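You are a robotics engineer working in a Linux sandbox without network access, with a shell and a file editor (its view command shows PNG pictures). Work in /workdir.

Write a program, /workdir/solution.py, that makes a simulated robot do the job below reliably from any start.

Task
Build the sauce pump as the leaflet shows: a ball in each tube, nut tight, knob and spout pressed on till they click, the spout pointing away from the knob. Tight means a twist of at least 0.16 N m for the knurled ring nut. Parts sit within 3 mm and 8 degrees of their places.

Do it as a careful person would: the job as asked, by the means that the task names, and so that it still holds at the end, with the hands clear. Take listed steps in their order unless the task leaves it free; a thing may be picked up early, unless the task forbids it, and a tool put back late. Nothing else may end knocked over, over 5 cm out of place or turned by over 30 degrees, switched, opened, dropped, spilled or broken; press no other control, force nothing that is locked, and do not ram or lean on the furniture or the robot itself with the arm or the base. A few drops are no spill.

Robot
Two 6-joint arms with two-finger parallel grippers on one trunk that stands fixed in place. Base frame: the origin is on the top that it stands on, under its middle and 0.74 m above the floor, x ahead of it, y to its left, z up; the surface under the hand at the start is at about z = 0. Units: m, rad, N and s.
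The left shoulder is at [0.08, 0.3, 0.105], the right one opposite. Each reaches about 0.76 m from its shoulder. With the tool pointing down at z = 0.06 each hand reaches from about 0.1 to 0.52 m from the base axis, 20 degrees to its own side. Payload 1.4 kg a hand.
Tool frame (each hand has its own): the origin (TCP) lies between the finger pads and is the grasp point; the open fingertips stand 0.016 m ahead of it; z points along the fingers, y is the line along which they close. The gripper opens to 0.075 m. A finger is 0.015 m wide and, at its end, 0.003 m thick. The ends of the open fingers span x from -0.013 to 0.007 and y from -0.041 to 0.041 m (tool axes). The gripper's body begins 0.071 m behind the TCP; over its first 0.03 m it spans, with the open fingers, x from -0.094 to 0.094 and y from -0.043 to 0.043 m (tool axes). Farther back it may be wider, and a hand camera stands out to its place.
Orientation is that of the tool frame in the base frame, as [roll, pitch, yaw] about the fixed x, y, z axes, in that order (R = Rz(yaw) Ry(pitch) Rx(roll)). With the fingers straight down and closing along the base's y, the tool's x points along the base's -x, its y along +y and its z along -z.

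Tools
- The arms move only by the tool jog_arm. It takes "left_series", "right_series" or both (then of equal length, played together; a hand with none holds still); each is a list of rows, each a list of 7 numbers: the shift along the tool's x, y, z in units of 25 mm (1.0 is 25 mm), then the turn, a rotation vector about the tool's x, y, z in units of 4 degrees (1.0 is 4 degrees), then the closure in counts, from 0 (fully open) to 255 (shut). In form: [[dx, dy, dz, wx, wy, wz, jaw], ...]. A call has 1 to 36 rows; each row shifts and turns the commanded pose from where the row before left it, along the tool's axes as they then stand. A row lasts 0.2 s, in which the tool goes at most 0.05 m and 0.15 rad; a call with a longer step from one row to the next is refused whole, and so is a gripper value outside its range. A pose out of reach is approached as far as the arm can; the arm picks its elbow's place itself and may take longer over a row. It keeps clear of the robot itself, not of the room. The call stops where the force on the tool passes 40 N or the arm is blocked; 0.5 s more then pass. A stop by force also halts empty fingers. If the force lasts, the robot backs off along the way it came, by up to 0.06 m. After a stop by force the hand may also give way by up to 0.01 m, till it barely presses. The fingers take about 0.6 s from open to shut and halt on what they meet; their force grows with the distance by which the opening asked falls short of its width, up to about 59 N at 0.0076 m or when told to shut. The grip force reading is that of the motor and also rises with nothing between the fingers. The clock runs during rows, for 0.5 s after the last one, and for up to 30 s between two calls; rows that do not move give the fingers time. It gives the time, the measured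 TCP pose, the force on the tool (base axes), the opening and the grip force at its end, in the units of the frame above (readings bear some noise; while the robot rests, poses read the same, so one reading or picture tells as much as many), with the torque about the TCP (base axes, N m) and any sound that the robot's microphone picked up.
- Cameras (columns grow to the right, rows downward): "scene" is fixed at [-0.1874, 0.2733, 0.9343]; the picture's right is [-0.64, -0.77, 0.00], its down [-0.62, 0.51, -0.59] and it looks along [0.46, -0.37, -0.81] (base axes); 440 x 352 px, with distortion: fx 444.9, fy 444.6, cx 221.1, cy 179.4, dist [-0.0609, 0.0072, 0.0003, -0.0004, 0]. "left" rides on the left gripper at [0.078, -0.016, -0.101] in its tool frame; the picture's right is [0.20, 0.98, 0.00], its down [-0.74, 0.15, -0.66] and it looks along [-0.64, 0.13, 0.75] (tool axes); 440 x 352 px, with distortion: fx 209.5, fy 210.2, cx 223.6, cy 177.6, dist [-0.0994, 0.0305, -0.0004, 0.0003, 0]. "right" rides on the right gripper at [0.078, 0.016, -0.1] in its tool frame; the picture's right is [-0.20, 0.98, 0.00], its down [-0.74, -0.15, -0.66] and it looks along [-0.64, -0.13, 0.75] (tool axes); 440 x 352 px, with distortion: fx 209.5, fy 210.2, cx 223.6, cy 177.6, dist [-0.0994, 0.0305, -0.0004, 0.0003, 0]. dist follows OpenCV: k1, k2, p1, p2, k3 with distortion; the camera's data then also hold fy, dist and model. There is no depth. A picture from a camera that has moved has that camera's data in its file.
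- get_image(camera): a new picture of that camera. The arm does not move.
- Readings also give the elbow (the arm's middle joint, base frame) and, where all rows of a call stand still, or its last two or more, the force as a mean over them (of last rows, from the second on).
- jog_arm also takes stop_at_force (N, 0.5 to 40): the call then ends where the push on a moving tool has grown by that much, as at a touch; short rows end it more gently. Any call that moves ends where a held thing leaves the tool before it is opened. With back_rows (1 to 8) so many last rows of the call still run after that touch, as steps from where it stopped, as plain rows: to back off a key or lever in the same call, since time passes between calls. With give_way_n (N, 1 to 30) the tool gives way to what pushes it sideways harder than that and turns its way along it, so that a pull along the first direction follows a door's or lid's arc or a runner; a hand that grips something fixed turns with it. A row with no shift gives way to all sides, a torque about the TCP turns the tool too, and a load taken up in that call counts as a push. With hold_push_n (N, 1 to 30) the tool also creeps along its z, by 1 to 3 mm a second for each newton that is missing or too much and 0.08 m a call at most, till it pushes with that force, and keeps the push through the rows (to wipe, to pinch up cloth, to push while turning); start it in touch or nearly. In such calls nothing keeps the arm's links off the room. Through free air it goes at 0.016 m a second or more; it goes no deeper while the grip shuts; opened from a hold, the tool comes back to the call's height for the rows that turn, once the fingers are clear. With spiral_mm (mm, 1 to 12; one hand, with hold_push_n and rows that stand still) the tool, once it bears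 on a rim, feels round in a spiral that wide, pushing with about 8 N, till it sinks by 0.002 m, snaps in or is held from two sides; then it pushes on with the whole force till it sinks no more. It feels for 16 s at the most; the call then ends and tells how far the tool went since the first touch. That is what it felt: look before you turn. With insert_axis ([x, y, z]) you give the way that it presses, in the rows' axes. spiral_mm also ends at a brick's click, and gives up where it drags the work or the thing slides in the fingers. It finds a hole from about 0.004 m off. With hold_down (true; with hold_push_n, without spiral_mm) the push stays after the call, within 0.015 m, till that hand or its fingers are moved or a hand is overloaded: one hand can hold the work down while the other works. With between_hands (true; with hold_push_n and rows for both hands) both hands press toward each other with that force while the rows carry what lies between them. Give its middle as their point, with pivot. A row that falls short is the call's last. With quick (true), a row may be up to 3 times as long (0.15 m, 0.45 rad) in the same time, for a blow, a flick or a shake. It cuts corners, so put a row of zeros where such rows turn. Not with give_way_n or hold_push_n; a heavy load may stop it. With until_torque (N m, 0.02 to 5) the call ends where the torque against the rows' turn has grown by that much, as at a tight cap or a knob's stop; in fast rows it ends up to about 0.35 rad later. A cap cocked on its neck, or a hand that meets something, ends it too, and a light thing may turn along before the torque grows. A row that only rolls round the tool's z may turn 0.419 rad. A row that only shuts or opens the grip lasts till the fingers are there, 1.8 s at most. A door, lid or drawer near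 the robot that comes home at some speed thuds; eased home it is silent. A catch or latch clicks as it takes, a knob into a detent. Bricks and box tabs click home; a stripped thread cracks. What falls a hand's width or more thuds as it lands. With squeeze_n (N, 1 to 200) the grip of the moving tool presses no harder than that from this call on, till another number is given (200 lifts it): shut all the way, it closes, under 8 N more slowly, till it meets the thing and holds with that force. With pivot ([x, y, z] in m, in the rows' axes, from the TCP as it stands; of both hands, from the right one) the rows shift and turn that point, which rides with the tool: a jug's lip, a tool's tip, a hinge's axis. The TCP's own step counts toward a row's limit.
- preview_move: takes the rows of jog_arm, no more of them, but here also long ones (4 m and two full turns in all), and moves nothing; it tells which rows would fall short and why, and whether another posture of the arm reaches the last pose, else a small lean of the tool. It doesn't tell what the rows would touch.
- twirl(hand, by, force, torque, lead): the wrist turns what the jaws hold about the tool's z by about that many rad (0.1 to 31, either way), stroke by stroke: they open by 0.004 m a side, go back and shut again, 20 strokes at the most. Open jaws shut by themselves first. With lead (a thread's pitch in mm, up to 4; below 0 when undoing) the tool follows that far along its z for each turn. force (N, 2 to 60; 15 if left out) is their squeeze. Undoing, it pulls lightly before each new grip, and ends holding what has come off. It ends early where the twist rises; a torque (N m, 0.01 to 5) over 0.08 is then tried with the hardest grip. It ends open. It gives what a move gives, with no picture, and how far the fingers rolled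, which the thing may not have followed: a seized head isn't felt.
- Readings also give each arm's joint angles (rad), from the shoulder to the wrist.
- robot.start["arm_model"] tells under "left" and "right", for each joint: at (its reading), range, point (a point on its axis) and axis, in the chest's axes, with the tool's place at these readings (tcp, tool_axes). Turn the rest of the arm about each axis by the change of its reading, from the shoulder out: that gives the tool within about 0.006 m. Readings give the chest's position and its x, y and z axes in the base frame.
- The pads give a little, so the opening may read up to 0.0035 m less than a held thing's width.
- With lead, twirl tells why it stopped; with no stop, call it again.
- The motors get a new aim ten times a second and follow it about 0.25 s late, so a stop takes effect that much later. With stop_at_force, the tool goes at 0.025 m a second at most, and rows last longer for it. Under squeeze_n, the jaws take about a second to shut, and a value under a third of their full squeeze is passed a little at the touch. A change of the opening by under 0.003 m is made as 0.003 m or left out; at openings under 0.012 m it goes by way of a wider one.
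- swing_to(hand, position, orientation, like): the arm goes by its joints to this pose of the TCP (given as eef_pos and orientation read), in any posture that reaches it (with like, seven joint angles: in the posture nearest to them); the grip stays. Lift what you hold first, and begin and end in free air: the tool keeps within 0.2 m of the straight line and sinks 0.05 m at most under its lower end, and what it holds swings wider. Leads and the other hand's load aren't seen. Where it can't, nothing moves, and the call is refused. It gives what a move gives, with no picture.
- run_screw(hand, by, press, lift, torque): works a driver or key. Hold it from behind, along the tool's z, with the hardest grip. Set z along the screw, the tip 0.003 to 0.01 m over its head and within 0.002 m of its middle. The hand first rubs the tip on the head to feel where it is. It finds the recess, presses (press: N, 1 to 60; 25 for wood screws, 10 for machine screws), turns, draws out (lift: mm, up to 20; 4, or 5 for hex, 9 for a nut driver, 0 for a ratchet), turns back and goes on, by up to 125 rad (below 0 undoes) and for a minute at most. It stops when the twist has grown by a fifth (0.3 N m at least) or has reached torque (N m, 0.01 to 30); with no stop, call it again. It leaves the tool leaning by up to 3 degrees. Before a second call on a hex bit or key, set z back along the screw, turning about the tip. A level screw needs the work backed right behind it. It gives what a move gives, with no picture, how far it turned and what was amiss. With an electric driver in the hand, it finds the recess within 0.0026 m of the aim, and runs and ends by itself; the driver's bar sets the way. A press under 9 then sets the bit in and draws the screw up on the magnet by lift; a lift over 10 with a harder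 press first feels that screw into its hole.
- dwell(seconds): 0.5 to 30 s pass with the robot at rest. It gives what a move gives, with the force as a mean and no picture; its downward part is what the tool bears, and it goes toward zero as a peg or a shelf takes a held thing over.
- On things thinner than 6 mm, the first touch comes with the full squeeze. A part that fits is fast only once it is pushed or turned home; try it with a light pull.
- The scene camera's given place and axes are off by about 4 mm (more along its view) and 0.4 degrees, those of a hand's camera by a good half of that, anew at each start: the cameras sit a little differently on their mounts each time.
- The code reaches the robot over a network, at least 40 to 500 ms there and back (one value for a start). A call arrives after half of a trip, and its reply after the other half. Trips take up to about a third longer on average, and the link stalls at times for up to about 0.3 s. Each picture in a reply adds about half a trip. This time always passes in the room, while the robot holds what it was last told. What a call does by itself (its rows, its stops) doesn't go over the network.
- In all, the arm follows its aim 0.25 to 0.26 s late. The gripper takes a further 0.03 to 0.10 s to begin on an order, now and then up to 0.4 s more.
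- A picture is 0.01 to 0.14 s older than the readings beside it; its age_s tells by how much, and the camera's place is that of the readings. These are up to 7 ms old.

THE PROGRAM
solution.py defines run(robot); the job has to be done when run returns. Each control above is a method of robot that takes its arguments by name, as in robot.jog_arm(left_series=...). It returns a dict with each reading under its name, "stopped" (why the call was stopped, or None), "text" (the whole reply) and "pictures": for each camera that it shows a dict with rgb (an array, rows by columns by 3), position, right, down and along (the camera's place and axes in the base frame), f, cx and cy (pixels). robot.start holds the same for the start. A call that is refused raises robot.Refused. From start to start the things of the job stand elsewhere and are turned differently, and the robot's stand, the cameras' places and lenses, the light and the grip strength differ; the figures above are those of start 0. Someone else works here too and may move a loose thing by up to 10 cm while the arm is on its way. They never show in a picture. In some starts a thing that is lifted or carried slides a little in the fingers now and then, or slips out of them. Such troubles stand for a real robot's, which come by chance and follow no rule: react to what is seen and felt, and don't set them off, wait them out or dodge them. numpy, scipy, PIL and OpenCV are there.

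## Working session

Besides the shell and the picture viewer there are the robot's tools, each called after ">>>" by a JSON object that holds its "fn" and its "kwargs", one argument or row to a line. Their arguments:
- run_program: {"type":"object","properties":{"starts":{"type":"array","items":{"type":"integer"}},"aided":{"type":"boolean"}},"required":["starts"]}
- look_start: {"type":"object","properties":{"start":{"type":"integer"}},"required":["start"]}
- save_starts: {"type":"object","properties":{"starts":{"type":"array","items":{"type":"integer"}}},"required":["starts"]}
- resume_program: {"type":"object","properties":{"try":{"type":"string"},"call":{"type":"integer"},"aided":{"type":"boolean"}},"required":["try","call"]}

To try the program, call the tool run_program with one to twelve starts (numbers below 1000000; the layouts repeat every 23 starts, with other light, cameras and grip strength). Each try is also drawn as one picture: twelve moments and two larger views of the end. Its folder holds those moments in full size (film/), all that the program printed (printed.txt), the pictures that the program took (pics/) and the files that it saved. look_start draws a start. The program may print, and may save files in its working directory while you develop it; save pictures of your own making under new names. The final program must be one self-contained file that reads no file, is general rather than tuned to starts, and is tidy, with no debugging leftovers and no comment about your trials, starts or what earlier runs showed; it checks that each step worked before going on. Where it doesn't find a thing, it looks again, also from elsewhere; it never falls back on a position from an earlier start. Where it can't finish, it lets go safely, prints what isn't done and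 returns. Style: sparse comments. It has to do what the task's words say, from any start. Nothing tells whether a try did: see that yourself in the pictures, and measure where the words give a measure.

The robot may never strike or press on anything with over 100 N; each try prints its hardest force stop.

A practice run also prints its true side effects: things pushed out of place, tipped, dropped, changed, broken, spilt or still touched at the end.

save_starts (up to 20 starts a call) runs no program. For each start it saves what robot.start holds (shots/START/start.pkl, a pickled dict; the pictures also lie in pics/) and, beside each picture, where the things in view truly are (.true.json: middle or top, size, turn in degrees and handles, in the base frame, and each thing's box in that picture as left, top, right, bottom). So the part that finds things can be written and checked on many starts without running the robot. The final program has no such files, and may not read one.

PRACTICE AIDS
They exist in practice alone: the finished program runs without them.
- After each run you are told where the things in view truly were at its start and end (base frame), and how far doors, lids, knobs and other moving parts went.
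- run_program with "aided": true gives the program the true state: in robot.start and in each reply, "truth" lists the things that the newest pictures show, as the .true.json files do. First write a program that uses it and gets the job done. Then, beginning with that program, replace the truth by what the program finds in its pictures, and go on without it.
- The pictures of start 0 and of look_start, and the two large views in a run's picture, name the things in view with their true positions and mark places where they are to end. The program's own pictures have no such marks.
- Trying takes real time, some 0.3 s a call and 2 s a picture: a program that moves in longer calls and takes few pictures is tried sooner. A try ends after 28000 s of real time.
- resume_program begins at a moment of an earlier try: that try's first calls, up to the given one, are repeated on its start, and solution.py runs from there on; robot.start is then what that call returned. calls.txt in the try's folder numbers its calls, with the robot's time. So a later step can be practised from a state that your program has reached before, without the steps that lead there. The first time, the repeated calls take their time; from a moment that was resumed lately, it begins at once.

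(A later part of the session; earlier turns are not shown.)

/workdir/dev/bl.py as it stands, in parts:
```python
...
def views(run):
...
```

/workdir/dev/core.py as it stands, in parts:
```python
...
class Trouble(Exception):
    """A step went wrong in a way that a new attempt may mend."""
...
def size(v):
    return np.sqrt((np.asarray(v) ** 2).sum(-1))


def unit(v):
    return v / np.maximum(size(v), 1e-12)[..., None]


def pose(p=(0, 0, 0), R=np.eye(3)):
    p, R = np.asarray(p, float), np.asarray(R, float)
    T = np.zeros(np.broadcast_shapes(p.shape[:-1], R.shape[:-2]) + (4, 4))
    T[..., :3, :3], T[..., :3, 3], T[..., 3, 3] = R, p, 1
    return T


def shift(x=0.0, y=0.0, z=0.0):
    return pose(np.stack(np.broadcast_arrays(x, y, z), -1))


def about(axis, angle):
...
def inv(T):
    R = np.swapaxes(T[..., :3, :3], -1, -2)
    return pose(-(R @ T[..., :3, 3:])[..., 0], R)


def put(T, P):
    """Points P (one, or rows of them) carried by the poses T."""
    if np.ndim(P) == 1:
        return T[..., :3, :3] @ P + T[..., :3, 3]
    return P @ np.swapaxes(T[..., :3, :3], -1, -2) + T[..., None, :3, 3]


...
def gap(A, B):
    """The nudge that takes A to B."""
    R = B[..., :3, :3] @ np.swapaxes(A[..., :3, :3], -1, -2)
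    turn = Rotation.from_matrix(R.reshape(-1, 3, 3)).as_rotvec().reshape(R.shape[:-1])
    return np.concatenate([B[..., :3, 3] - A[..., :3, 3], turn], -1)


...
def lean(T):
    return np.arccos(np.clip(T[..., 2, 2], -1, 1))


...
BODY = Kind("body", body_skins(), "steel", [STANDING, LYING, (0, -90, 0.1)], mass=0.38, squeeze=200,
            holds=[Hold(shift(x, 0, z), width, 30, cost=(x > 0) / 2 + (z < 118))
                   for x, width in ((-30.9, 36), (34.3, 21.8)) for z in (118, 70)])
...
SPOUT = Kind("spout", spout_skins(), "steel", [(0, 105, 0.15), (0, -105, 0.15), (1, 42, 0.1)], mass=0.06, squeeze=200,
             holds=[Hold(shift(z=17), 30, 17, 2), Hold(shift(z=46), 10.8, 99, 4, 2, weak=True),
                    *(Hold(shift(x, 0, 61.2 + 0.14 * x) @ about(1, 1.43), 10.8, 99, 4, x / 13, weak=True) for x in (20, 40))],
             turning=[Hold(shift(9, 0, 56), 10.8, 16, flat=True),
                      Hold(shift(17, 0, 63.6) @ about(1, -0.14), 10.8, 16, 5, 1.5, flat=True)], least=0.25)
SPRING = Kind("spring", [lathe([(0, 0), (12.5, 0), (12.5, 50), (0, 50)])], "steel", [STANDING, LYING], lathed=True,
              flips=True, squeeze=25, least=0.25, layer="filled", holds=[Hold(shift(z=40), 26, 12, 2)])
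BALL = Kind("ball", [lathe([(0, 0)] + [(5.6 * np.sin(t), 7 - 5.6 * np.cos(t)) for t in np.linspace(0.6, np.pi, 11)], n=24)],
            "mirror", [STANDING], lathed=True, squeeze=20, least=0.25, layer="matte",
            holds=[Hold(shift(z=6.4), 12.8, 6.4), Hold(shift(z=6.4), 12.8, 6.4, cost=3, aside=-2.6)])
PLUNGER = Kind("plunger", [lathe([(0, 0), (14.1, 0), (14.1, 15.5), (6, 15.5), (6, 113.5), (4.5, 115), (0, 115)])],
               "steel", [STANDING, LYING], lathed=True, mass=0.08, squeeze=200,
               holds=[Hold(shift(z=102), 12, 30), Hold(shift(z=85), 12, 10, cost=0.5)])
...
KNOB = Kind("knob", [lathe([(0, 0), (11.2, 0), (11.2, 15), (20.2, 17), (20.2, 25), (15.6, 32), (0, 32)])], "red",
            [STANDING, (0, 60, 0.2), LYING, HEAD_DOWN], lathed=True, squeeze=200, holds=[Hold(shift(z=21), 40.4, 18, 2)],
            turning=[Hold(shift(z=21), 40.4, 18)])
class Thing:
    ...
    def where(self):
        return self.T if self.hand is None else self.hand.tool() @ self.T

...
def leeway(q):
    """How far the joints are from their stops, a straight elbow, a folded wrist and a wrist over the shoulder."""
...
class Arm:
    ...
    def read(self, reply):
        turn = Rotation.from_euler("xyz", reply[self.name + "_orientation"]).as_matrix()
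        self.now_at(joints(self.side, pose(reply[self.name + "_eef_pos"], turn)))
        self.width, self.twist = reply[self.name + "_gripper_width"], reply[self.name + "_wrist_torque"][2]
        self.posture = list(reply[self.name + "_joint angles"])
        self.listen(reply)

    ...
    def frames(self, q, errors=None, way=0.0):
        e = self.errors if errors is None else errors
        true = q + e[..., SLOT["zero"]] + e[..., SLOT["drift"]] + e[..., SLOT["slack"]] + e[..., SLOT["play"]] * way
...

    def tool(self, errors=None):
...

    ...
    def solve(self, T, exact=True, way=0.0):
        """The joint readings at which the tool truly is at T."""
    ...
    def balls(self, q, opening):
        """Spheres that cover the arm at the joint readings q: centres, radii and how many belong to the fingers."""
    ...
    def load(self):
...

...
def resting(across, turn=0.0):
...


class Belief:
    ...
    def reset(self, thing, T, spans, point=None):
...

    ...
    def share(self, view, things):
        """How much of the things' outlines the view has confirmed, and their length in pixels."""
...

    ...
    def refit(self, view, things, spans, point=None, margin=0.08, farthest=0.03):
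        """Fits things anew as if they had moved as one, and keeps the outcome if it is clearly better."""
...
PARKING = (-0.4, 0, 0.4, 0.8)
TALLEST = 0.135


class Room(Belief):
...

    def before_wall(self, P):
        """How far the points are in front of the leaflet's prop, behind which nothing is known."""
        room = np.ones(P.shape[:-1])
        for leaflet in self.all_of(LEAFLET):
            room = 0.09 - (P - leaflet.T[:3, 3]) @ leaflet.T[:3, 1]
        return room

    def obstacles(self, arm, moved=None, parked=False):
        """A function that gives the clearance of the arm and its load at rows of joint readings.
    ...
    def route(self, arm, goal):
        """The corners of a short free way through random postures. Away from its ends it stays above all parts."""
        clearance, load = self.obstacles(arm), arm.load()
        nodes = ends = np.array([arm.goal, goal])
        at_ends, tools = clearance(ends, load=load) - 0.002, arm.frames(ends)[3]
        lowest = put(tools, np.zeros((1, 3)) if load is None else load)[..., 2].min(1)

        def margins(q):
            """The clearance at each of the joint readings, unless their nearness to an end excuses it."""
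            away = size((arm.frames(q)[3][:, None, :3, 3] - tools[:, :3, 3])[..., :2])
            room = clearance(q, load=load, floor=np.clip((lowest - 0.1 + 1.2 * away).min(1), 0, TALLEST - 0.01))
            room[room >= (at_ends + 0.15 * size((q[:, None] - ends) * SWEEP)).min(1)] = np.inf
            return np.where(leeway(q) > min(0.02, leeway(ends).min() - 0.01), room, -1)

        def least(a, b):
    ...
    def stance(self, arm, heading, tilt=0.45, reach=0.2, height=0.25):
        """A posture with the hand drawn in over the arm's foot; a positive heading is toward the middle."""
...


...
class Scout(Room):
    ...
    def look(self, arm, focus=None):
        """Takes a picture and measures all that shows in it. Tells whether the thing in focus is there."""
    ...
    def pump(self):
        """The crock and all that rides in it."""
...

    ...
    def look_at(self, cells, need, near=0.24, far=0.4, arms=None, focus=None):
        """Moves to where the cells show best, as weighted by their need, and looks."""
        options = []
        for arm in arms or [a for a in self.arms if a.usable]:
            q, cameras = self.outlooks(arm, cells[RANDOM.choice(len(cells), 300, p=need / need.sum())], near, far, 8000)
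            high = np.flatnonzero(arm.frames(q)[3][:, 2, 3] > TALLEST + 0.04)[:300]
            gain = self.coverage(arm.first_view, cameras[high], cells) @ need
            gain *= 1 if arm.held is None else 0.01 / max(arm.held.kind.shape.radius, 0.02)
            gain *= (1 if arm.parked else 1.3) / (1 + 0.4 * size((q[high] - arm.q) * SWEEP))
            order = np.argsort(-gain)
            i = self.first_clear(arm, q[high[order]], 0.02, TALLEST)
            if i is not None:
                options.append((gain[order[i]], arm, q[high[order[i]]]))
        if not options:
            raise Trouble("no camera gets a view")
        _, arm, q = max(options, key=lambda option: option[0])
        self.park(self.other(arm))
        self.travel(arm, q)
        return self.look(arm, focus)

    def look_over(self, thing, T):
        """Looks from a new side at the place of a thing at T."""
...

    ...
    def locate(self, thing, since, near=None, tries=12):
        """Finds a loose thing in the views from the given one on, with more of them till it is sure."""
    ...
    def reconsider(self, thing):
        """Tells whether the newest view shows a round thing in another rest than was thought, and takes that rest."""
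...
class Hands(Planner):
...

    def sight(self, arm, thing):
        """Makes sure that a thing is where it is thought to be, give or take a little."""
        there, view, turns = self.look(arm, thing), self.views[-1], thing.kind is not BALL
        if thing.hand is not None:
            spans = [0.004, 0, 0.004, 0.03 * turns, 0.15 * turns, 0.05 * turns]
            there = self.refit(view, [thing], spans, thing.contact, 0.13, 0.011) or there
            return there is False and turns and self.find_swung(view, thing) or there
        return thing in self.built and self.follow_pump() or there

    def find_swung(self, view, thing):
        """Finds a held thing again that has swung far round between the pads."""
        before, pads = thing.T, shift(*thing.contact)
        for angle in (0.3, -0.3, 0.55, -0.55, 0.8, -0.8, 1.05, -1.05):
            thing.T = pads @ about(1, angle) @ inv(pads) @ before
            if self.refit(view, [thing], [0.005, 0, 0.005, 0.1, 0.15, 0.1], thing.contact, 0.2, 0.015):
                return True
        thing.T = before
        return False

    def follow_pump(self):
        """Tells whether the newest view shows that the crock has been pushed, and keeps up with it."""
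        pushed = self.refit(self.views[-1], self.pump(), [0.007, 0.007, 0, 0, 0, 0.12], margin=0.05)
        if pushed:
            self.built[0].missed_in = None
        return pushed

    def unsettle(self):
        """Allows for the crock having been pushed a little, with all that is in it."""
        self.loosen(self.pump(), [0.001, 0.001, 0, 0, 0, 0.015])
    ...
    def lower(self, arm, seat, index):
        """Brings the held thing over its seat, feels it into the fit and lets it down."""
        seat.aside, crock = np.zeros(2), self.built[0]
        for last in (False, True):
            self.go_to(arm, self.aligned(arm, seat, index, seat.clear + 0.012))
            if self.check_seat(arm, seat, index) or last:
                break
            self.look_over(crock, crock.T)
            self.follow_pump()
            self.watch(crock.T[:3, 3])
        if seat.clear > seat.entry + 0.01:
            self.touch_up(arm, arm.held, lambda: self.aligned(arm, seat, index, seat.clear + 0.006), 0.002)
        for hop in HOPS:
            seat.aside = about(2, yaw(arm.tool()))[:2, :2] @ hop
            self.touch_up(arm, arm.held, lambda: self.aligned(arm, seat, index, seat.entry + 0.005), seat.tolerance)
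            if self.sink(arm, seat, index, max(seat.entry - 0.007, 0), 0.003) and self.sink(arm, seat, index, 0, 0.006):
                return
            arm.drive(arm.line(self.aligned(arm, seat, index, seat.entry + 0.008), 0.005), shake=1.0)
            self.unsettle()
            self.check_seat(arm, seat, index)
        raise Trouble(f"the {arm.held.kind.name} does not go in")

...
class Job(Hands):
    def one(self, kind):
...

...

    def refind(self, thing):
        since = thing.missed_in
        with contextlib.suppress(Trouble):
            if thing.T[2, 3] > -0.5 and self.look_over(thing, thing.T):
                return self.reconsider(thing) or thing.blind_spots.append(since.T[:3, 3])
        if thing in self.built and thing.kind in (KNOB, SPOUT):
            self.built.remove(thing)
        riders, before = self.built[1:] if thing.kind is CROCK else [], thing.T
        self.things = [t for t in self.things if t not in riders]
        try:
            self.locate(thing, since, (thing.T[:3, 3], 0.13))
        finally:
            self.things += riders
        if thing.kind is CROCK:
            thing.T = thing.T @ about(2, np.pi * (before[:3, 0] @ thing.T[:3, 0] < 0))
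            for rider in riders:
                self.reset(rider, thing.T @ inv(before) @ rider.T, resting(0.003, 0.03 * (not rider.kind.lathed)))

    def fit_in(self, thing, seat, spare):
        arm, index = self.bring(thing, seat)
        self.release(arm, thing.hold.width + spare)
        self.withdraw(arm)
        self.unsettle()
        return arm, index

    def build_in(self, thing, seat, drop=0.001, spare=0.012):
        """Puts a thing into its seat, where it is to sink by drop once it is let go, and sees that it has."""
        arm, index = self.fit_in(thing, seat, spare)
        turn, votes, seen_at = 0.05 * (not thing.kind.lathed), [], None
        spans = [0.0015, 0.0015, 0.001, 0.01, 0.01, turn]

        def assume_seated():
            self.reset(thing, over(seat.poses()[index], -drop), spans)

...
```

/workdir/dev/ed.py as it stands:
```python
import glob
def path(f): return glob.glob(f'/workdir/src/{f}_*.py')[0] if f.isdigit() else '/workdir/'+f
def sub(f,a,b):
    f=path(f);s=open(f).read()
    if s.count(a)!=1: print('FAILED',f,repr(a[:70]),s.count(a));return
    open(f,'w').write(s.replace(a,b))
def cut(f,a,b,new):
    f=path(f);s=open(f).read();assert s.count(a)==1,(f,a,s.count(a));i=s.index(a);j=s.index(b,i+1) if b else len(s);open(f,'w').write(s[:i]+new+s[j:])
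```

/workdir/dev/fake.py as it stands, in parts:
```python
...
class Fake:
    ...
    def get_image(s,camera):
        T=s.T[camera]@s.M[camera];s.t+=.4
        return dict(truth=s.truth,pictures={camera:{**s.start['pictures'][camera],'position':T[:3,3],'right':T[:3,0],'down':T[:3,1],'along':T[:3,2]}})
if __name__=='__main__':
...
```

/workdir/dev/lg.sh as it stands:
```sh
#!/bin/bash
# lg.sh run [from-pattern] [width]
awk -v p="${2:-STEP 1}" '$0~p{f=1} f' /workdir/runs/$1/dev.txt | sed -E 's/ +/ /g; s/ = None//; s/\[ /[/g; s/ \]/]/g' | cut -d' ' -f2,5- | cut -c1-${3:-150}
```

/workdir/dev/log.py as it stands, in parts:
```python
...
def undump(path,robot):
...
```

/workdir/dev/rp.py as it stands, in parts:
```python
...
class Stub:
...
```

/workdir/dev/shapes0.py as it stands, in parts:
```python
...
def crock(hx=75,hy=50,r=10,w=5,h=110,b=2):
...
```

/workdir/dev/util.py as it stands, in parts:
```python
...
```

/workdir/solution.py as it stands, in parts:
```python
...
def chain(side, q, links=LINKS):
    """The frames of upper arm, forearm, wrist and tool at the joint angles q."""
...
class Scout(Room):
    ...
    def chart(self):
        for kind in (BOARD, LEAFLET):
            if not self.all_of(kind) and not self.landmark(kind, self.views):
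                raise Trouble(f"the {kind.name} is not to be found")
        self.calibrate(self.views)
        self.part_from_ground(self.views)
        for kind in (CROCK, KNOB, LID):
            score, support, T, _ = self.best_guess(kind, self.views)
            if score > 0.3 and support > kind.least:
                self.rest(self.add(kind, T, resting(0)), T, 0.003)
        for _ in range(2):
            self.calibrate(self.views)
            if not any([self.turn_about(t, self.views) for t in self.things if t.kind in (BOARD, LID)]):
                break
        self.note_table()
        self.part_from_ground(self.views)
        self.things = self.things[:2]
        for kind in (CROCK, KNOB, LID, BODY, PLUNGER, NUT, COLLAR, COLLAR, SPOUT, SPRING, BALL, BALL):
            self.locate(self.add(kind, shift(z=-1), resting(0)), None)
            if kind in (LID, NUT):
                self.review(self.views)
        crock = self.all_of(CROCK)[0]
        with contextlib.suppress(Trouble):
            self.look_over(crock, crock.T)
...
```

```bash
cd /workdir; cat > /tmp/e1.py <<'E'
from ed import *
cut('85','    def sight(self, arm, thing):','    def follow_pump(self):','''    def sight(self, arm, thing):
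        """Makes sure that a thing is where it is thought to be, give or take a little."""
        before, turns = thing.T, thing.kind is not BALL
        there, view = self.look(arm, thing), self.views[-1]
        if thing.hand is None:
            return thing in self.built and self.follow_pump() or there
        spans = [0.004, 0, 0.004, 0.03 * turns, 0.15 * turns, 0.05 * turns]
        there = self.refit(view, [thing], spans, thing.contact, 0.13, 0.011) or there
        if turns and (not there or size(gap(before, thing.T)[:3]) > 0.006):
            slides = np.outer([0.008, 0.016, 0.024], unit(arm.tool()[2, :3] * [-1, 0, -1]))
            there = self.find_slipped(view, thing, pose(slides) @ before) or there
        if turns and there is False:
            pads, swings = shift(*thing.contact), np.outer([0.3, 0.55, 0.8, 1.05], [1, -1]).ravel()
            there = self.find_slipped(view, thing, pads @ about(1, swings) @ inv(pads) @ before)
        return there

    def find_slipped(self, view, thing, guesses):
        """Tells whether a held thing has slipped to about one of these poses in the hand, and takes the likeliest."""
        found = False
        for guess in guesses:
            best, thing.T = thing.T, guess
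            if self.refit(view, [thing], [0.005, 0, 0.005, 0.07, 0.12, 0.1], thing.contact, 0.2, 0.015):
                found = True
            else:
                thing.T = best
        return found

''')
sub('85','''        seat.aside, crock = np.zeros(2), self.built[0]
''','''        seat.aside, crock, kind = np.zeros(2), self.built[0], arm.held.kind
        wary = seat.base is not None and kind not in (BODY, BALL, SPRING) and len(arm.mishaps) < 4
''')
sub('85','''seat.entry + 0.005), seat.tolerance)
''','''seat.entry + 0.005), seat.tolerance)
            if wary and self.share(self.views[-1], [arm.held])[0] < kind.least:
                raise Trouble(f"the {kind.name} is not to be seen in the hand")
''')
sub('85','''raise Trouble(f"the {arm.held.kind.name} does not go in")''','''raise Trouble(f"the {kind.name} does not go in")''')
E
dev/py /tmp/e1.py; ./build.sh; cat build.sh; cat > dev/kq.py <<'E'
from rp import *
import time
run='/workdir/runs/049_start372';L=load(run)
for trial in range(3):
    j=undump(run+'/state5.pkl',Stub(L));a=j.arms[1];pl=j.one(PLUNGER)
    for n in range(162,185):
        f,k,r=L[n]
        if f in('jog_arm','swing_to'):
            for arm in j.arms:
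                if arm.name+'_series' in k or k.get('hand')==arm.name: arm.read(r);arm.goal=arm.q;arm.parked=False
        if n==175:
            hold=PLUNGER.holds[0];T=inv(a.tool())@pl.T
            pl.lay,pl.hand,pl.hold,pl.contact,a.held=pl.T,a,hold,(T@hold.frame)[:3,3],pl
            j.reset(pl,T,[.0012,.0003,.0012,.034,.054,.034],pl.contact);print('grip',(T[:3,3]*1000).round(1),np.degrees(lean(T)).round(1))
        if f=='get_image' and k['camera']=='right':
            j.robot.next=r;t=time.process_time();x=j.sight(a,pl)
            if n>175: print(n,x,np.round(j.share(j.views[-1],[pl]),2),(pl.T[:3,3]*1000).round(1),np.degrees(lean(pl.T)).round(1),'where',(pl.where()[:3,3]*1000).round(1),np.degrees(lean(pl.where())).round(1),round(time.process_time()-t,1))
E
dev/py kq.py
```

```text
#!/bin/bash
# build.sh [dev files...]: concatenates src into solution.py (and dev/core.py for offline use)
cd /workdir; cat src/*.py > dev/core.py; cat dev/core.py "$@" > solution.py
grip [49.3  1.4 87.9] 150.0
177 True [  0.67 401.32] [ 59.2  -0.5 105.7] 152.6 where [374.2 100.7  14.5] 3.5 0.4
179 True [  0.37 380.46] [ 58.5  -0.8 107.1] 152.3 where [ 364.3 -107.9  138.4] 13.0 0.2
184 True [  0.48 333.44] [ 46.5  -1.3 119.2] 158.4 where [ 373.6 -109.5  125.3] 17.3 0.6
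grip [49.3  1.4 87.9] 150.0
177 True [  0.67 398.75] [ 59.2  -0.6 105.9] 152.6 where [374.3 100.8  14.3] 3.5 0.4
179 True [  0.37 383.33] [ 58.5  -0.9 107.5] 152.2 where [ 364.5 -107.8  138.1] 12.9 0.2
184 True [  0.49 331.5 ] [ 46.5  -1.4 119.2] 158.4 where [ 373.7 -109.5  125.4] 17.3 0.6
grip [49.3  1.4 87.9] 150.0
177 True [  0.67 398.73] [ 59.2  -0.6 105.9] 152.6 where [374.3 100.8  14.3] 3.5 0.4
179 True [  0.37 383.37] [ 58.5  -0.9 107.5] 152.2 where [ 364.5 -107.8  138.1] 12.8 0.2
184 True [  0.48 334.57] [ 46.5  -1.4 119.3] 158.4 where [ 373.7 -109.5  125.3] 17.2 0.6
```

```bash
cd /workdir; cat > dev/kp.py <<'E'
from rp import *
from fake import Fake
j=undump('/workdir/runs/049_start368/trouble564.pkl',Fake(368%23));a=j.arms[1]
print(a.q.round(3),a.goal.round(3),leeway(a.goal),a.parked,j.arms[0].parked)
T=a.frames(a.goal)[3];print(T.round(3))
cl=j.obstacles(a)
for d in (0,.005,.01,.02,.03,.05,.07,.12):
    q=a.solve(np.array([shift(z=d)@T,T@shift(z=-d)]));print(d,leeway(q).round(3),(cl(q)*1000).round(1),(cl(q,floor=np.array([.06,.06]))*1000).round(1),q[0].round(2))
goal=j.stance(a,0)
print(cl(goal[None]))
for k in range(3):
    try: print(j.route(a,goal).round(2))
    except Trouble as e: print(e)
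E
dev/py kp.py; dev/lg.sh 049_start368 "STEP 12" 170 | head -60
```

```text
[ 1.304 -0.167  2.785 -1.091  2.805  0.041] [ 1.296 -0.164  2.783 -1.111  2.8    0.043] 0.005610405628494075 False True
[[ 0.02  -0.068  0.998  0.298]
 [ 0.001  0.998  0.068 -0.068]
 [-1.     0.     0.02   0.135]
 [ 0.     0.     0.     1.   ]]
0 [0.006 0.006] [3. 3.] [-38. -38.] [ 1.3  -0.16  2.78 -1.11  2.8   0.04]
0.005 [ 0.006 -0.015] [7.9 3.4] [-33.  -38.1] [ 1.3  -0.19  2.77 -1.08  2.8   0.04]
0.01 [ 0.006 -0.037] [12.9  3.8] [-28.  -38.2] [ 1.3  -0.21  2.76 -1.04  2.8   0.04]
0.02 [ 0.007 -0.081] [22.8  8.8] [-18.  -38.4] [ 1.29 -0.25  2.74 -0.98  2.8   0.04]
0.03 [ 0.008 -0.125] [27.8 17.9] [ -8.  -38.6] [ 1.29 -0.29  2.71 -0.91  2.8   0.04]
0.05 [ 0.01  -0.217] [29.4 21. ] [ 12. -39.] [ 1.29 -0.35  2.66 -0.79  2.8   0.04]
0.07 [ 0.011 -0.312] [33.4 20.6] [ 32.  -39.4] [ 1.29 -0.4   2.6  -0.69  2.79  0.04]
0.12 [ 0.016 -1.785] [ 53.8 -47.5] [ 53.8 -47.5] [ 1.29 -0.47  2.43 -0.45  2.79  0.04]
[0.04]
the right arm finds no free way
the right arm finds no free way
the right arm finds no free way
526 ==== STEP 12 spout turned and clicked on
528 plan spout seat 6 = (right T[-0.1 13.3 15.]l90y-90 . 0.050 spare 148) T[-0.1 13.3 15.]l90y-90
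528 > pick right spout T[-0.1 13.3 15.]l90y-90 . 0.050
530 look right spout = True boar+61 spou+41/0.2mm P0
530 reconsider spout = False
531 reach T[360.8 -419.8 49.3]l178y-156 0.002 miss [-0.3 -1. 0.9] bias [0. 0. 0. 0. 0. 0.]
532 REFIT spout 0.39>0.55 [-0.7 -0.3 0.2 1.8 -4.2 0.1]
532 look right spout = True boar+58 spou+39/0.2mm P0
533 reach T[357.5 -421.2 50.8]l178y-155 0.002 miss [0. -0.3 0.3] bias [0. 0. 0. 0. 0. 0.]
534 look right spout = True boar+61 spou+56/0.3mm P0
536 reach T[358.2 -420.9 29.]l178y-155 0.001 miss [-0.7 -0.5 0.8] bias [-1. -3. -1. -1. 0. 1.]
537 look right spout = True boar+55 spou+53/0.4mm P0
538 set_jaw 0 200 w 28.6
540 look right spout = True boar+66 spou+55/0.3mm P0 held T[15.5 -0.1 12.4]l90y90
540 plan spout seat 7 = (right T[0. 12.5 15.4]l90y-98 . 0.000 seat 12) T[0. 12.5 15.4]l90y-98
540 > lower right seat 12
543 look right spout = True leaf+91 knob+49 lid+52 plun+36 coll+46 coll+46 spou+59/0.4mm P44 held T[15.6 -0.2 12.1]l89y90
547 reach T[337.3 -64.6 157.8]l89y9 0.001 miss [0.1 0.5 -1.6] bias [-0. -5. -1. 3. 1. -5.]
548 look right spout = True leaf+95 croc+35 knob+57 lid+42 plun+48 coll+62 spou+63/0.1mm P41 held T[15.5 -0.2 12.]l89y90
552 reach T[337.6 -64.5 157.7]l89y8 0.001 miss [0.7 0.4 0.8] bias [2. -4. 1. 4. 4. -4.]
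553 look right spout = True leaf+95 croc+33 knob+64 lid+47 plun+56 coll+63 spou+62/0.1mm P46 held T[15.5 -0.2 11.9]l89y90
557 reach T[337.7 -64.5 157.7]l89y7 0.001 miss [-0.5 -1. -0.6] bias [1. -2. -1. -4. 3. -7.]
558 look right spout = True leaf+95 croc+39 knob+56 lid+48 plun+48 coll+65 spou+63/0.1mm P48 held T[15.5 -0.2 11.9]l89y90
558 > sink right seat 12 0.009 0.003
558 height right seat 12 = 0.023
559 height right seat 12 = 0.013
560 wiggle right T[337.8 -64.6 148.8]l89y7 0.002 0 0 2
560 height right seat 12 = 0.004
560 sink right seat 12 0.009 0.003 = True
560 > sink right seat 12 0 0.006
560 height right seat 12 = 0.004
561 height right seat 12 = 0.003
561 sink right seat 12 0 0.006 = True
561 > release right 0.040
562 set_jaw 0.040 w 39.7
564 look right spout = True leaf+92 croc+50 lid+60 coll+55 spou+54/1.9mm P56
564 presence . spout . = 0.254
564 > inspect spout
564 > look_over spout T[348.7 -64.1 119.7]l0y93
564 !! look_over the right arm finds no free way
564 TROUBLE the right arm finds no free way
564 > inspect spout
564 > look_over spout T[348.7 -64.1 119.7]l0y93
564 !! look_over the right arm finds no free way
564 TROUBLE the right arm finds no free way
564 > inspect spout
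564 > look_over spout T[348.7 -64.1 119.7]l0y93
564 !! look_over the right arm finds no free way
564 TROUBLE the right arm finds no free way
564 > inspect spout
564 > look_over spout T[348.7 -64.1 119.7]l0y93
564 !! look_over the right arm finds no free way
564 TROUBLE the right arm finds no free way
564 > inspect spout
564 > look_over spout T[348.7 -64.1 119.7]l0y93
564 !! look_over the right arm finds no free way
564 TROUBLE the right arm finds no free way
564 > inspect spout
564 > look_over spout T[348.7 -64.1 119.7]l0y93
564 !! look_over the right arm finds no free way
```

```bash
cd /workdir; cat > /tmp/e1.py <<'E'
from ed import *
sub('70','''        lowest = put(tools, np.zeros((1, 3)) if load is None else load)[..., 2].min(1)
''','''        centres, radii, _ = arm.balls(ends, arm.width)
        lowest = put(tools, np.zeros((1, 3)) if load is None else load)[..., 2].min(1) - 0.1
        lowest = np.minimum(lowest, (centres[..., 2] - radii)[:, :-7].min(1) - 0.03)
''')
sub('70','''floor=np.clip((lowest - 0.1 + 1.2 * away).min(1), 0, TALLEST - 0.01))''','''floor=np.clip((lowest + 1.2 * away).min(1), 0, self.tallest - 0.01))''')
sub('70','''TALLEST = 0.135
''','''TALLEST = 0.135  # of the loose parts
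''')
sub('70','''    def before_wall(self, P):''','''    tallest = TALLEST  # how high the things may stand whose places are in doubt

    def before_wall(self, P):''')
sub('80','''[:, 2, 3] > TALLEST + 0.04)[:300]''','''[:, 2, 3] > self.tallest + 0.04)[:300]''')
sub('80','''q[high[order]], 0.02, TALLEST)''','''q[high[order]], 0.02, self.tallest)''')
cut('90','    def refind(self, thing):','    def fit_in(','''    def refind(self, thing):
        since = thing.missed_in
        if thing in self.built[:1]:
            return self.refind_pump(thing, since)
        with contextlib.suppress(Trouble):
            if thing.T[2, 3] > -0.5 and self.look_over(thing, thing.T):
                return self.reconsider(thing) or thing.blind_spots.append(since.T[:3, 3])
        if thing in self.built and thing.kind in (KNOB, SPOUT):
            self.built.remove(thing)
        self.locate(thing, since, (thing.T[:3, 3], 0.13))

    def refind_pump(self, crock, since):
        """Finds the crock with all that rides in it, from above its top."""
        riders = {thing: inv(crock.T) @ thing.T for thing in self.pump()[1:]}
        self.tallest = max([TALLEST] + [put(thing.T, thing.kind.corners)[:, 2].max() for thing in riders])
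        try:
            for _ in range(3):
                with contextlib.suppress(Trouble):
                    if self.look_over(crock, crock.T) or self.follow_pump() or not crock.missed_in:
                        return crock.blind_spots.append(since.T[:3, 3])
            before = crock.T
            for thing in riders:
                thing.missed_in = since
            self.locate(crock, since, (before[:3, 3], 0.13))
        finally:
            self.tallest = TALLEST
            for thing in riders:
                thing.missed_in = None
        crock.T = crock.T @ about(2, np.pi * (before[:3, 0] @ crock.T[:3, 0] < 0))
        for thing, place in riders.items():
            self.reset(thing, crock.T @ place, resting(0.003, 0.03 * (not thing.kind.lathed)))

''')
E
dev/py /tmp/e1.py; ./build.sh; dev/py kp.py | tail -12; ls runs/049_start373/*.pkl; dev/lg.sh 049_start373 "STEP 11" 190 | sed -n 1,200p | grep -n -B12 -A14 "TROUBLE" | head -70
```

```text
[[ 1.3  -0.16  2.78 -1.11  2.8   0.04]
 [ 1.29 -0.47  2.43 -0.45  2.79  0.04]
 [ 0.   -0.5   1.62  1.47  1.57  0.  ]
 [ 0.   -0.38  1.62  1.45  1.57  0.  ]]
[[ 1.3  -0.16  2.78 -1.11  2.8   0.04]
 [ 1.29 -0.47  2.43 -0.45  2.79  0.04]
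 [ 0.   -0.5   1.62  1.47  1.57  0.  ]
 [ 0.   -0.38  1.62  1.45  1.57  0.  ]]
[[ 1.3  -0.16  2.78 -1.11  2.8   0.04]
 [ 1.29 -0.47  2.43 -0.45  2.79  0.04]
 [ 0.   -0.5   1.62  1.47  1.57  0.  ]
 [ 0.   -0.38  1.62  1.45  1.57  0.  ]]
runs/049_start373/log.pkl
runs/049_start373/shots.pkl
runs/049_start373/state0.pkl
runs/049_start373/state1.pkl
runs/049_start373/state10.pkl
runs/049_start373/state11.pkl
runs/049_start373/state12.pkl
runs/049_start373/state2.pkl
runs/049_start373/state3.pkl
runs/049_start373/state4.pkl
runs/049_start373/state5.pkl
runs/049_start373/state6.pkl
runs/049_start373/state7.pkl
runs/049_start373/state8.pkl
runs/049_start373/state9.pkl
runs/049_start373/trouble517.pkl
runs/049_start373/trouble558.pkl
runs/049_start373/trouble587.pkl
runs/049_start373/trouble619.pkl
runs/049_start373/trouble648.pkl
runs/049_start373/trouble677.pkl
runs/049_start373/trouble706.pkl
runs/049_start373/trouble736.pkl
44-503 > pick right spout T[-1. 6. 24.2]l128y-80 . 0.050
45-505 look right spout = True boar+52 spou+43/1.1mm P0
46-505 reconsider spout = False
47-507 reach T[393.6 -599.4 42.7]l136y-179 0.002 miss [-0.3 0.9 -0.2] bias [2. -3. -0. -6. 4. 3.]
48-508 look right spout = True spou+49/1.1mm P0
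49-510 reach T[408.7 -599. 26.9]l136y-179 0.001 miss [-0.7 0.4 -0.3] bias [1. -0. -0. -2. 0. -0.]
50-511 REFIT spout 0.11>0.41 [-3.4 -3.2 -0.9 -5.6 -8.3 -2.6]
51-511 look right spout = True boar+48 spou-11/0.1mm P0
52-515 reach T[405.2 -601. 22.4]l127y-174 0.001 miss [-1.6 1.3 -4.] bias [-2. 8. 5. 26. 11. -7.]
53-516 REFIT spout 0.37>0.57 [-1.2 -0. 0.1 -5.6 -1.6 -1.1]
54-516 look right spout = True boar+59 spou+37/0.4mm P0
55-517 !! reach the right hand meets something
56:517 TROUBLE the right hand meets something
57-518 plan spout seat 6 = (right T[0.5 11.2 19.]l90y-93 . 0.050 spare 115) T[0.5 11.2 19.]l90y-93
58-518 > pick right spout T[0.5 11.2 19.]l90y-93 . 0.050
59-520 look right spout = True boar+57 spou+35/0.8mm P0
60-520 reconsider spout = False
61-522 reach T[401. -601.8 49.]l163y-180 0.002 miss [-0.7 0.9 1.5] bias [-1. -2. 0. -1. -1. -2.]
62-523 REFIT spout 0.41>0.53 [0.9 0.1 2.4 -0.2 -0.1 -0.3]
63-523 look right spout = True boar+49 spou+41/0.4mm P0
64-524 reach T[401.8 -601.5 51.2]l163y-180 0.002 miss [0.3 0.3 1.7] bias [-1. -2. 0. -1. -1. -2.]
65-525 look right spout = True boar+55 spou+49/0.4mm P0
66-526 reach T[408.2 -601.4 30.2]l163y-180 0.001 miss [-0.4 0.4 -0.4] bias [-1. -2. 0. -1. -1. -2.]
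67-527 look right spout = True boar+55 spou+58/0.2mm P0
68-528 set_jaw 0 200 w 28.7
69-530 look right spout = True boar+55 spou+55/0.4mm P0 held T[-17.9 -0.1 11.6]l91y-90
70-530 plan spout seat 7 = (right T[0.4 11.1 18.2]l91y-77 . 0.000 spare 127) T[0.4 11.1 18.2]l91y-77
--
92-547 look left spout = True croc+60 P60
93-547 reconsider spout = False
94-548 reach T[225.3 19.1 39.3]l150y8 0.002 miss [0.7 -0.1 0.8] bias [0. 0. 0. 0. 0. 0.]
95-549 look left spout = True spou+49/0.4mm P0
96-551 reach T[236.5 20.3 20.2]l150y8 0.001 miss [-0.3 0.8 -0.5] bias [1. 1. -4. 0. 2. 3.]
97-552 look left spout = True spou+49/0.9mm P0
98-553 set_jaw 0 200 w 28.7
99-555 look left spout = True croc+62 spou+44/0.4mm P62 held T[13.7 0.1 5.9]l104y90
100-555 plan spout seat 20 = (left T[0.1 2.3 14.8]l104y90 . 0.000 seat 5) T[0.1 2.3 14.8]l104y90
101-555 > lower left seat 5
102-558 look left spout = True leaf+76 coll+32 spou+43/0.5mm P22 held T[14. 0.1 5.6]l105y90
103-558 !! lower the crock has moved
104:558 TROUBLE the crock has moved
105-560 > look_over crock T[349.1 -185.7 -0.1]l0y120
106-563 look right crock leaf+93 boar+58 knob+70 lid+55 body+43 plun+42 nut+51 coll+37 P50
107-563 > locate crock . (. 0.130)
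108-563 best_guess crock . crock (. 0.130) . = (0.075 0.303 T[263.7 -228.3 -1.4]l0y120 0)
109-565 look right None leaf+93 P28
110-565 best_guess crock . crock (. 0.130) . = (0.000 0.000 None 0.000)
111-567 look right None leaf+97 croc+43 P43
112-567 best_guess crock . crock (. 0.130) . = (0.000 0.000 None 0.000)
113-569 look right None leaf+85 boar+76 P30
114-569 best_guess crock . crock (. 0.130) . = (0.000 0.000 None 0.000)
115-571 look right None leaf+90 boar+69 croc+39 P39
116-571 best_guess crock . crock (. 0.169) . = (0.024 0.352 T[349.5 -185.6 2.4]l0y-60 0)
117-573 look right None croc+50 P50
118-573 best_guess crock . crock (. 0.220) . = (0.000 0.000 None 0.000)
--
121-577 look right None boar+69 P0
122-577 best_guess crock . crock (. 0.371) . = (0.000 0.000 None 0.000)
123-579 look right None croc+40 P40
124-579 best_guess crock . crock (. 0.483) . = (0.000 0.000 None 0.000)
125-581 look right None boar+80 P0
126-581 best_guess crock . crock (. 0.627) . = (0.000 0.000 None 0.000)
127-583 look right None boar+77 P0
128-583 best_guess crock . crock (. 0.816) . = (0.000 0.000 None 0.000)
129-585 look right None P0
130-585 best_guess crock . crock (. 1.060) . = (0.000 0.000 None 0.000)
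131-587 look right None boar+73 P0
132-587 !! locate the crock is not to be found
133:587 TROUBLE the crock is not to be found
134-590 look left spout = True spou+31/0.2mm P0 held T[14. 0.1 5.4]l105y90
```

```bash
cd /workdir; sed -i 's/            for _ in range(3):\n                with contextlib.suppress(Trouble):\n                    if self.look_over(crock/X/' src/90_job.py; cat > /tmp/e1.py <<'E'
from ed import *
sub('90','''            for _ in range(3):
                with contextlib.suppress(Trouble):
                    if self.look_over(crock''','''            for _ in range(2):
                with contextlib.suppress(Trouble):
                    if self.look_over(crock''')
E
dev/py /tmp/e1.py; ./build.sh; python -m pyflakes solution.py 2>&1 | head; awk 'length>132' solution.py | wc -l; cat > dev/kr.py <<'E'
from rp import *
from fake import Fake
import traceback
L=load('/workdir/runs/049_start373')
f=Fake(373%23);j=undump('/workdir/runs/049_start373/trouble558.pkl',f)
for a in j.arms:
    f.T[a.name]=chain(a.side,a.aim)[3];f.w[a.name]=a.width
cr=j.built[0];print(cr.missed_in,[t.kind.name for t in j.built])
zs=[]
old=f.get_image
def gi(camera): zs.append((camera,f.T[camera][:3,3].round(3).tolist()));return old(camera)
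f.get_image=gi
try: j.refind(cr)
except Trouble as e: print('trouble',e)
print(zs,j.tallest,[t.missed_in for t in j.built[1:]])
E
timeout 500 dev/py kr.py; rm -rf dev/src_050; cp -r src dev/src_050; cp solution.py dev/cand_050.py; grep -n "open(\|pickle\|truth" solution.py
```

```text
python3.13: No module named pyflakes
0
<core.View object at 0x7fb24a5c0440> ['crock', 'body', 'plunger', 'lid', 'nut', 'collar', 'collar', 'knob']Traceback (most recent call last):
  File "/workdir/dev/kr.py", line 13, in <module>
    try: j.refind(cr)
         ~~~~~~~~^^^^
  File "/workdir/dev/core.py", line 2377, in refind
    return self.refind_pump(thing, since)
           ~~~~~~~~~~~~~~~~^^^^^^^^^^^^^^
  File "/workdir/dev/core.py", line 2392, in refind_pump
    if self.look_over(crock, crock.T) or self.follow_pump() or not crock.missed_in:
       ~~~~~~~~~~~~~~^^^^^^^^^^^^^^^^
  File "/workdir/dev/core.py", line 1606, in look_over
    return self.look_at(corners, np.ones(len(corners)), 0.2 + radius, 0.3 + radius, focus=thing)
           ~~~~~~~~~~~~^^^^^^^^^^^^^^^^^^^^^^^^^^^^^^^^^^^^^^^^^^^^^^^^^^^^^^^^^^^^^^^^^^^^^^^^^
  File "/workdir/dev/core.py", line 1601, in look_at
    return self.look(arm, focus)
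           ~~~~~~~~~^^^^^^^^^^^^
  File "/workdir/dev/core.py", line 1540, in look
    view = self.photograph(arm)
  File "/workdir/dev/core.py", line 1025, in photograph
    arm.listen(reply)
    ~~~~~~~~~~^^^^^^^
  File "/workdir/dev/core.py", line 495, in listen
    self.heard += " ".join(line for line in reply["text"].splitlines() if line.startswith("heard"))
                                            ~~~~~^^^^^^^^
KeyError: 'text'
```

```bash
cd /workdir; sed -i "s/return dict(truth=s.truth,pictures=/return dict(text='',truth=s.truth,pictures=/" dev/fake.py; time timeout 550 dev/py kr.py
```

```text
<core.View object at 0x7fef637bc440> ['crock', 'body', 'plunger', 'lid', 'nut', 'collar', 'collar', 'knob']
trouble the crock is not to be found
[('right', [0.247, -0.177, 0.307]), ('right', [0.306, -0.292, 0.302]), ('left', [0.399, -0.02, 0.288]), ('left', [0.308, -0.109, 0.287]), ('left', [0.254, -0.041, 0.281]), ('left', [0.147, -0.083, 0.298]), ('left', [0.425, -0.029, 0.282]), ('right', [0.37, -0.264, 0.287]), ('right', [0.103, 0.162, 0.295]), ('left', [0.399, 0.182, 0.281])] 0.135 [None, None, None, None, None, None, None]
real	0m10.555s
user	0m10.015s
sys	0m0.534s
```

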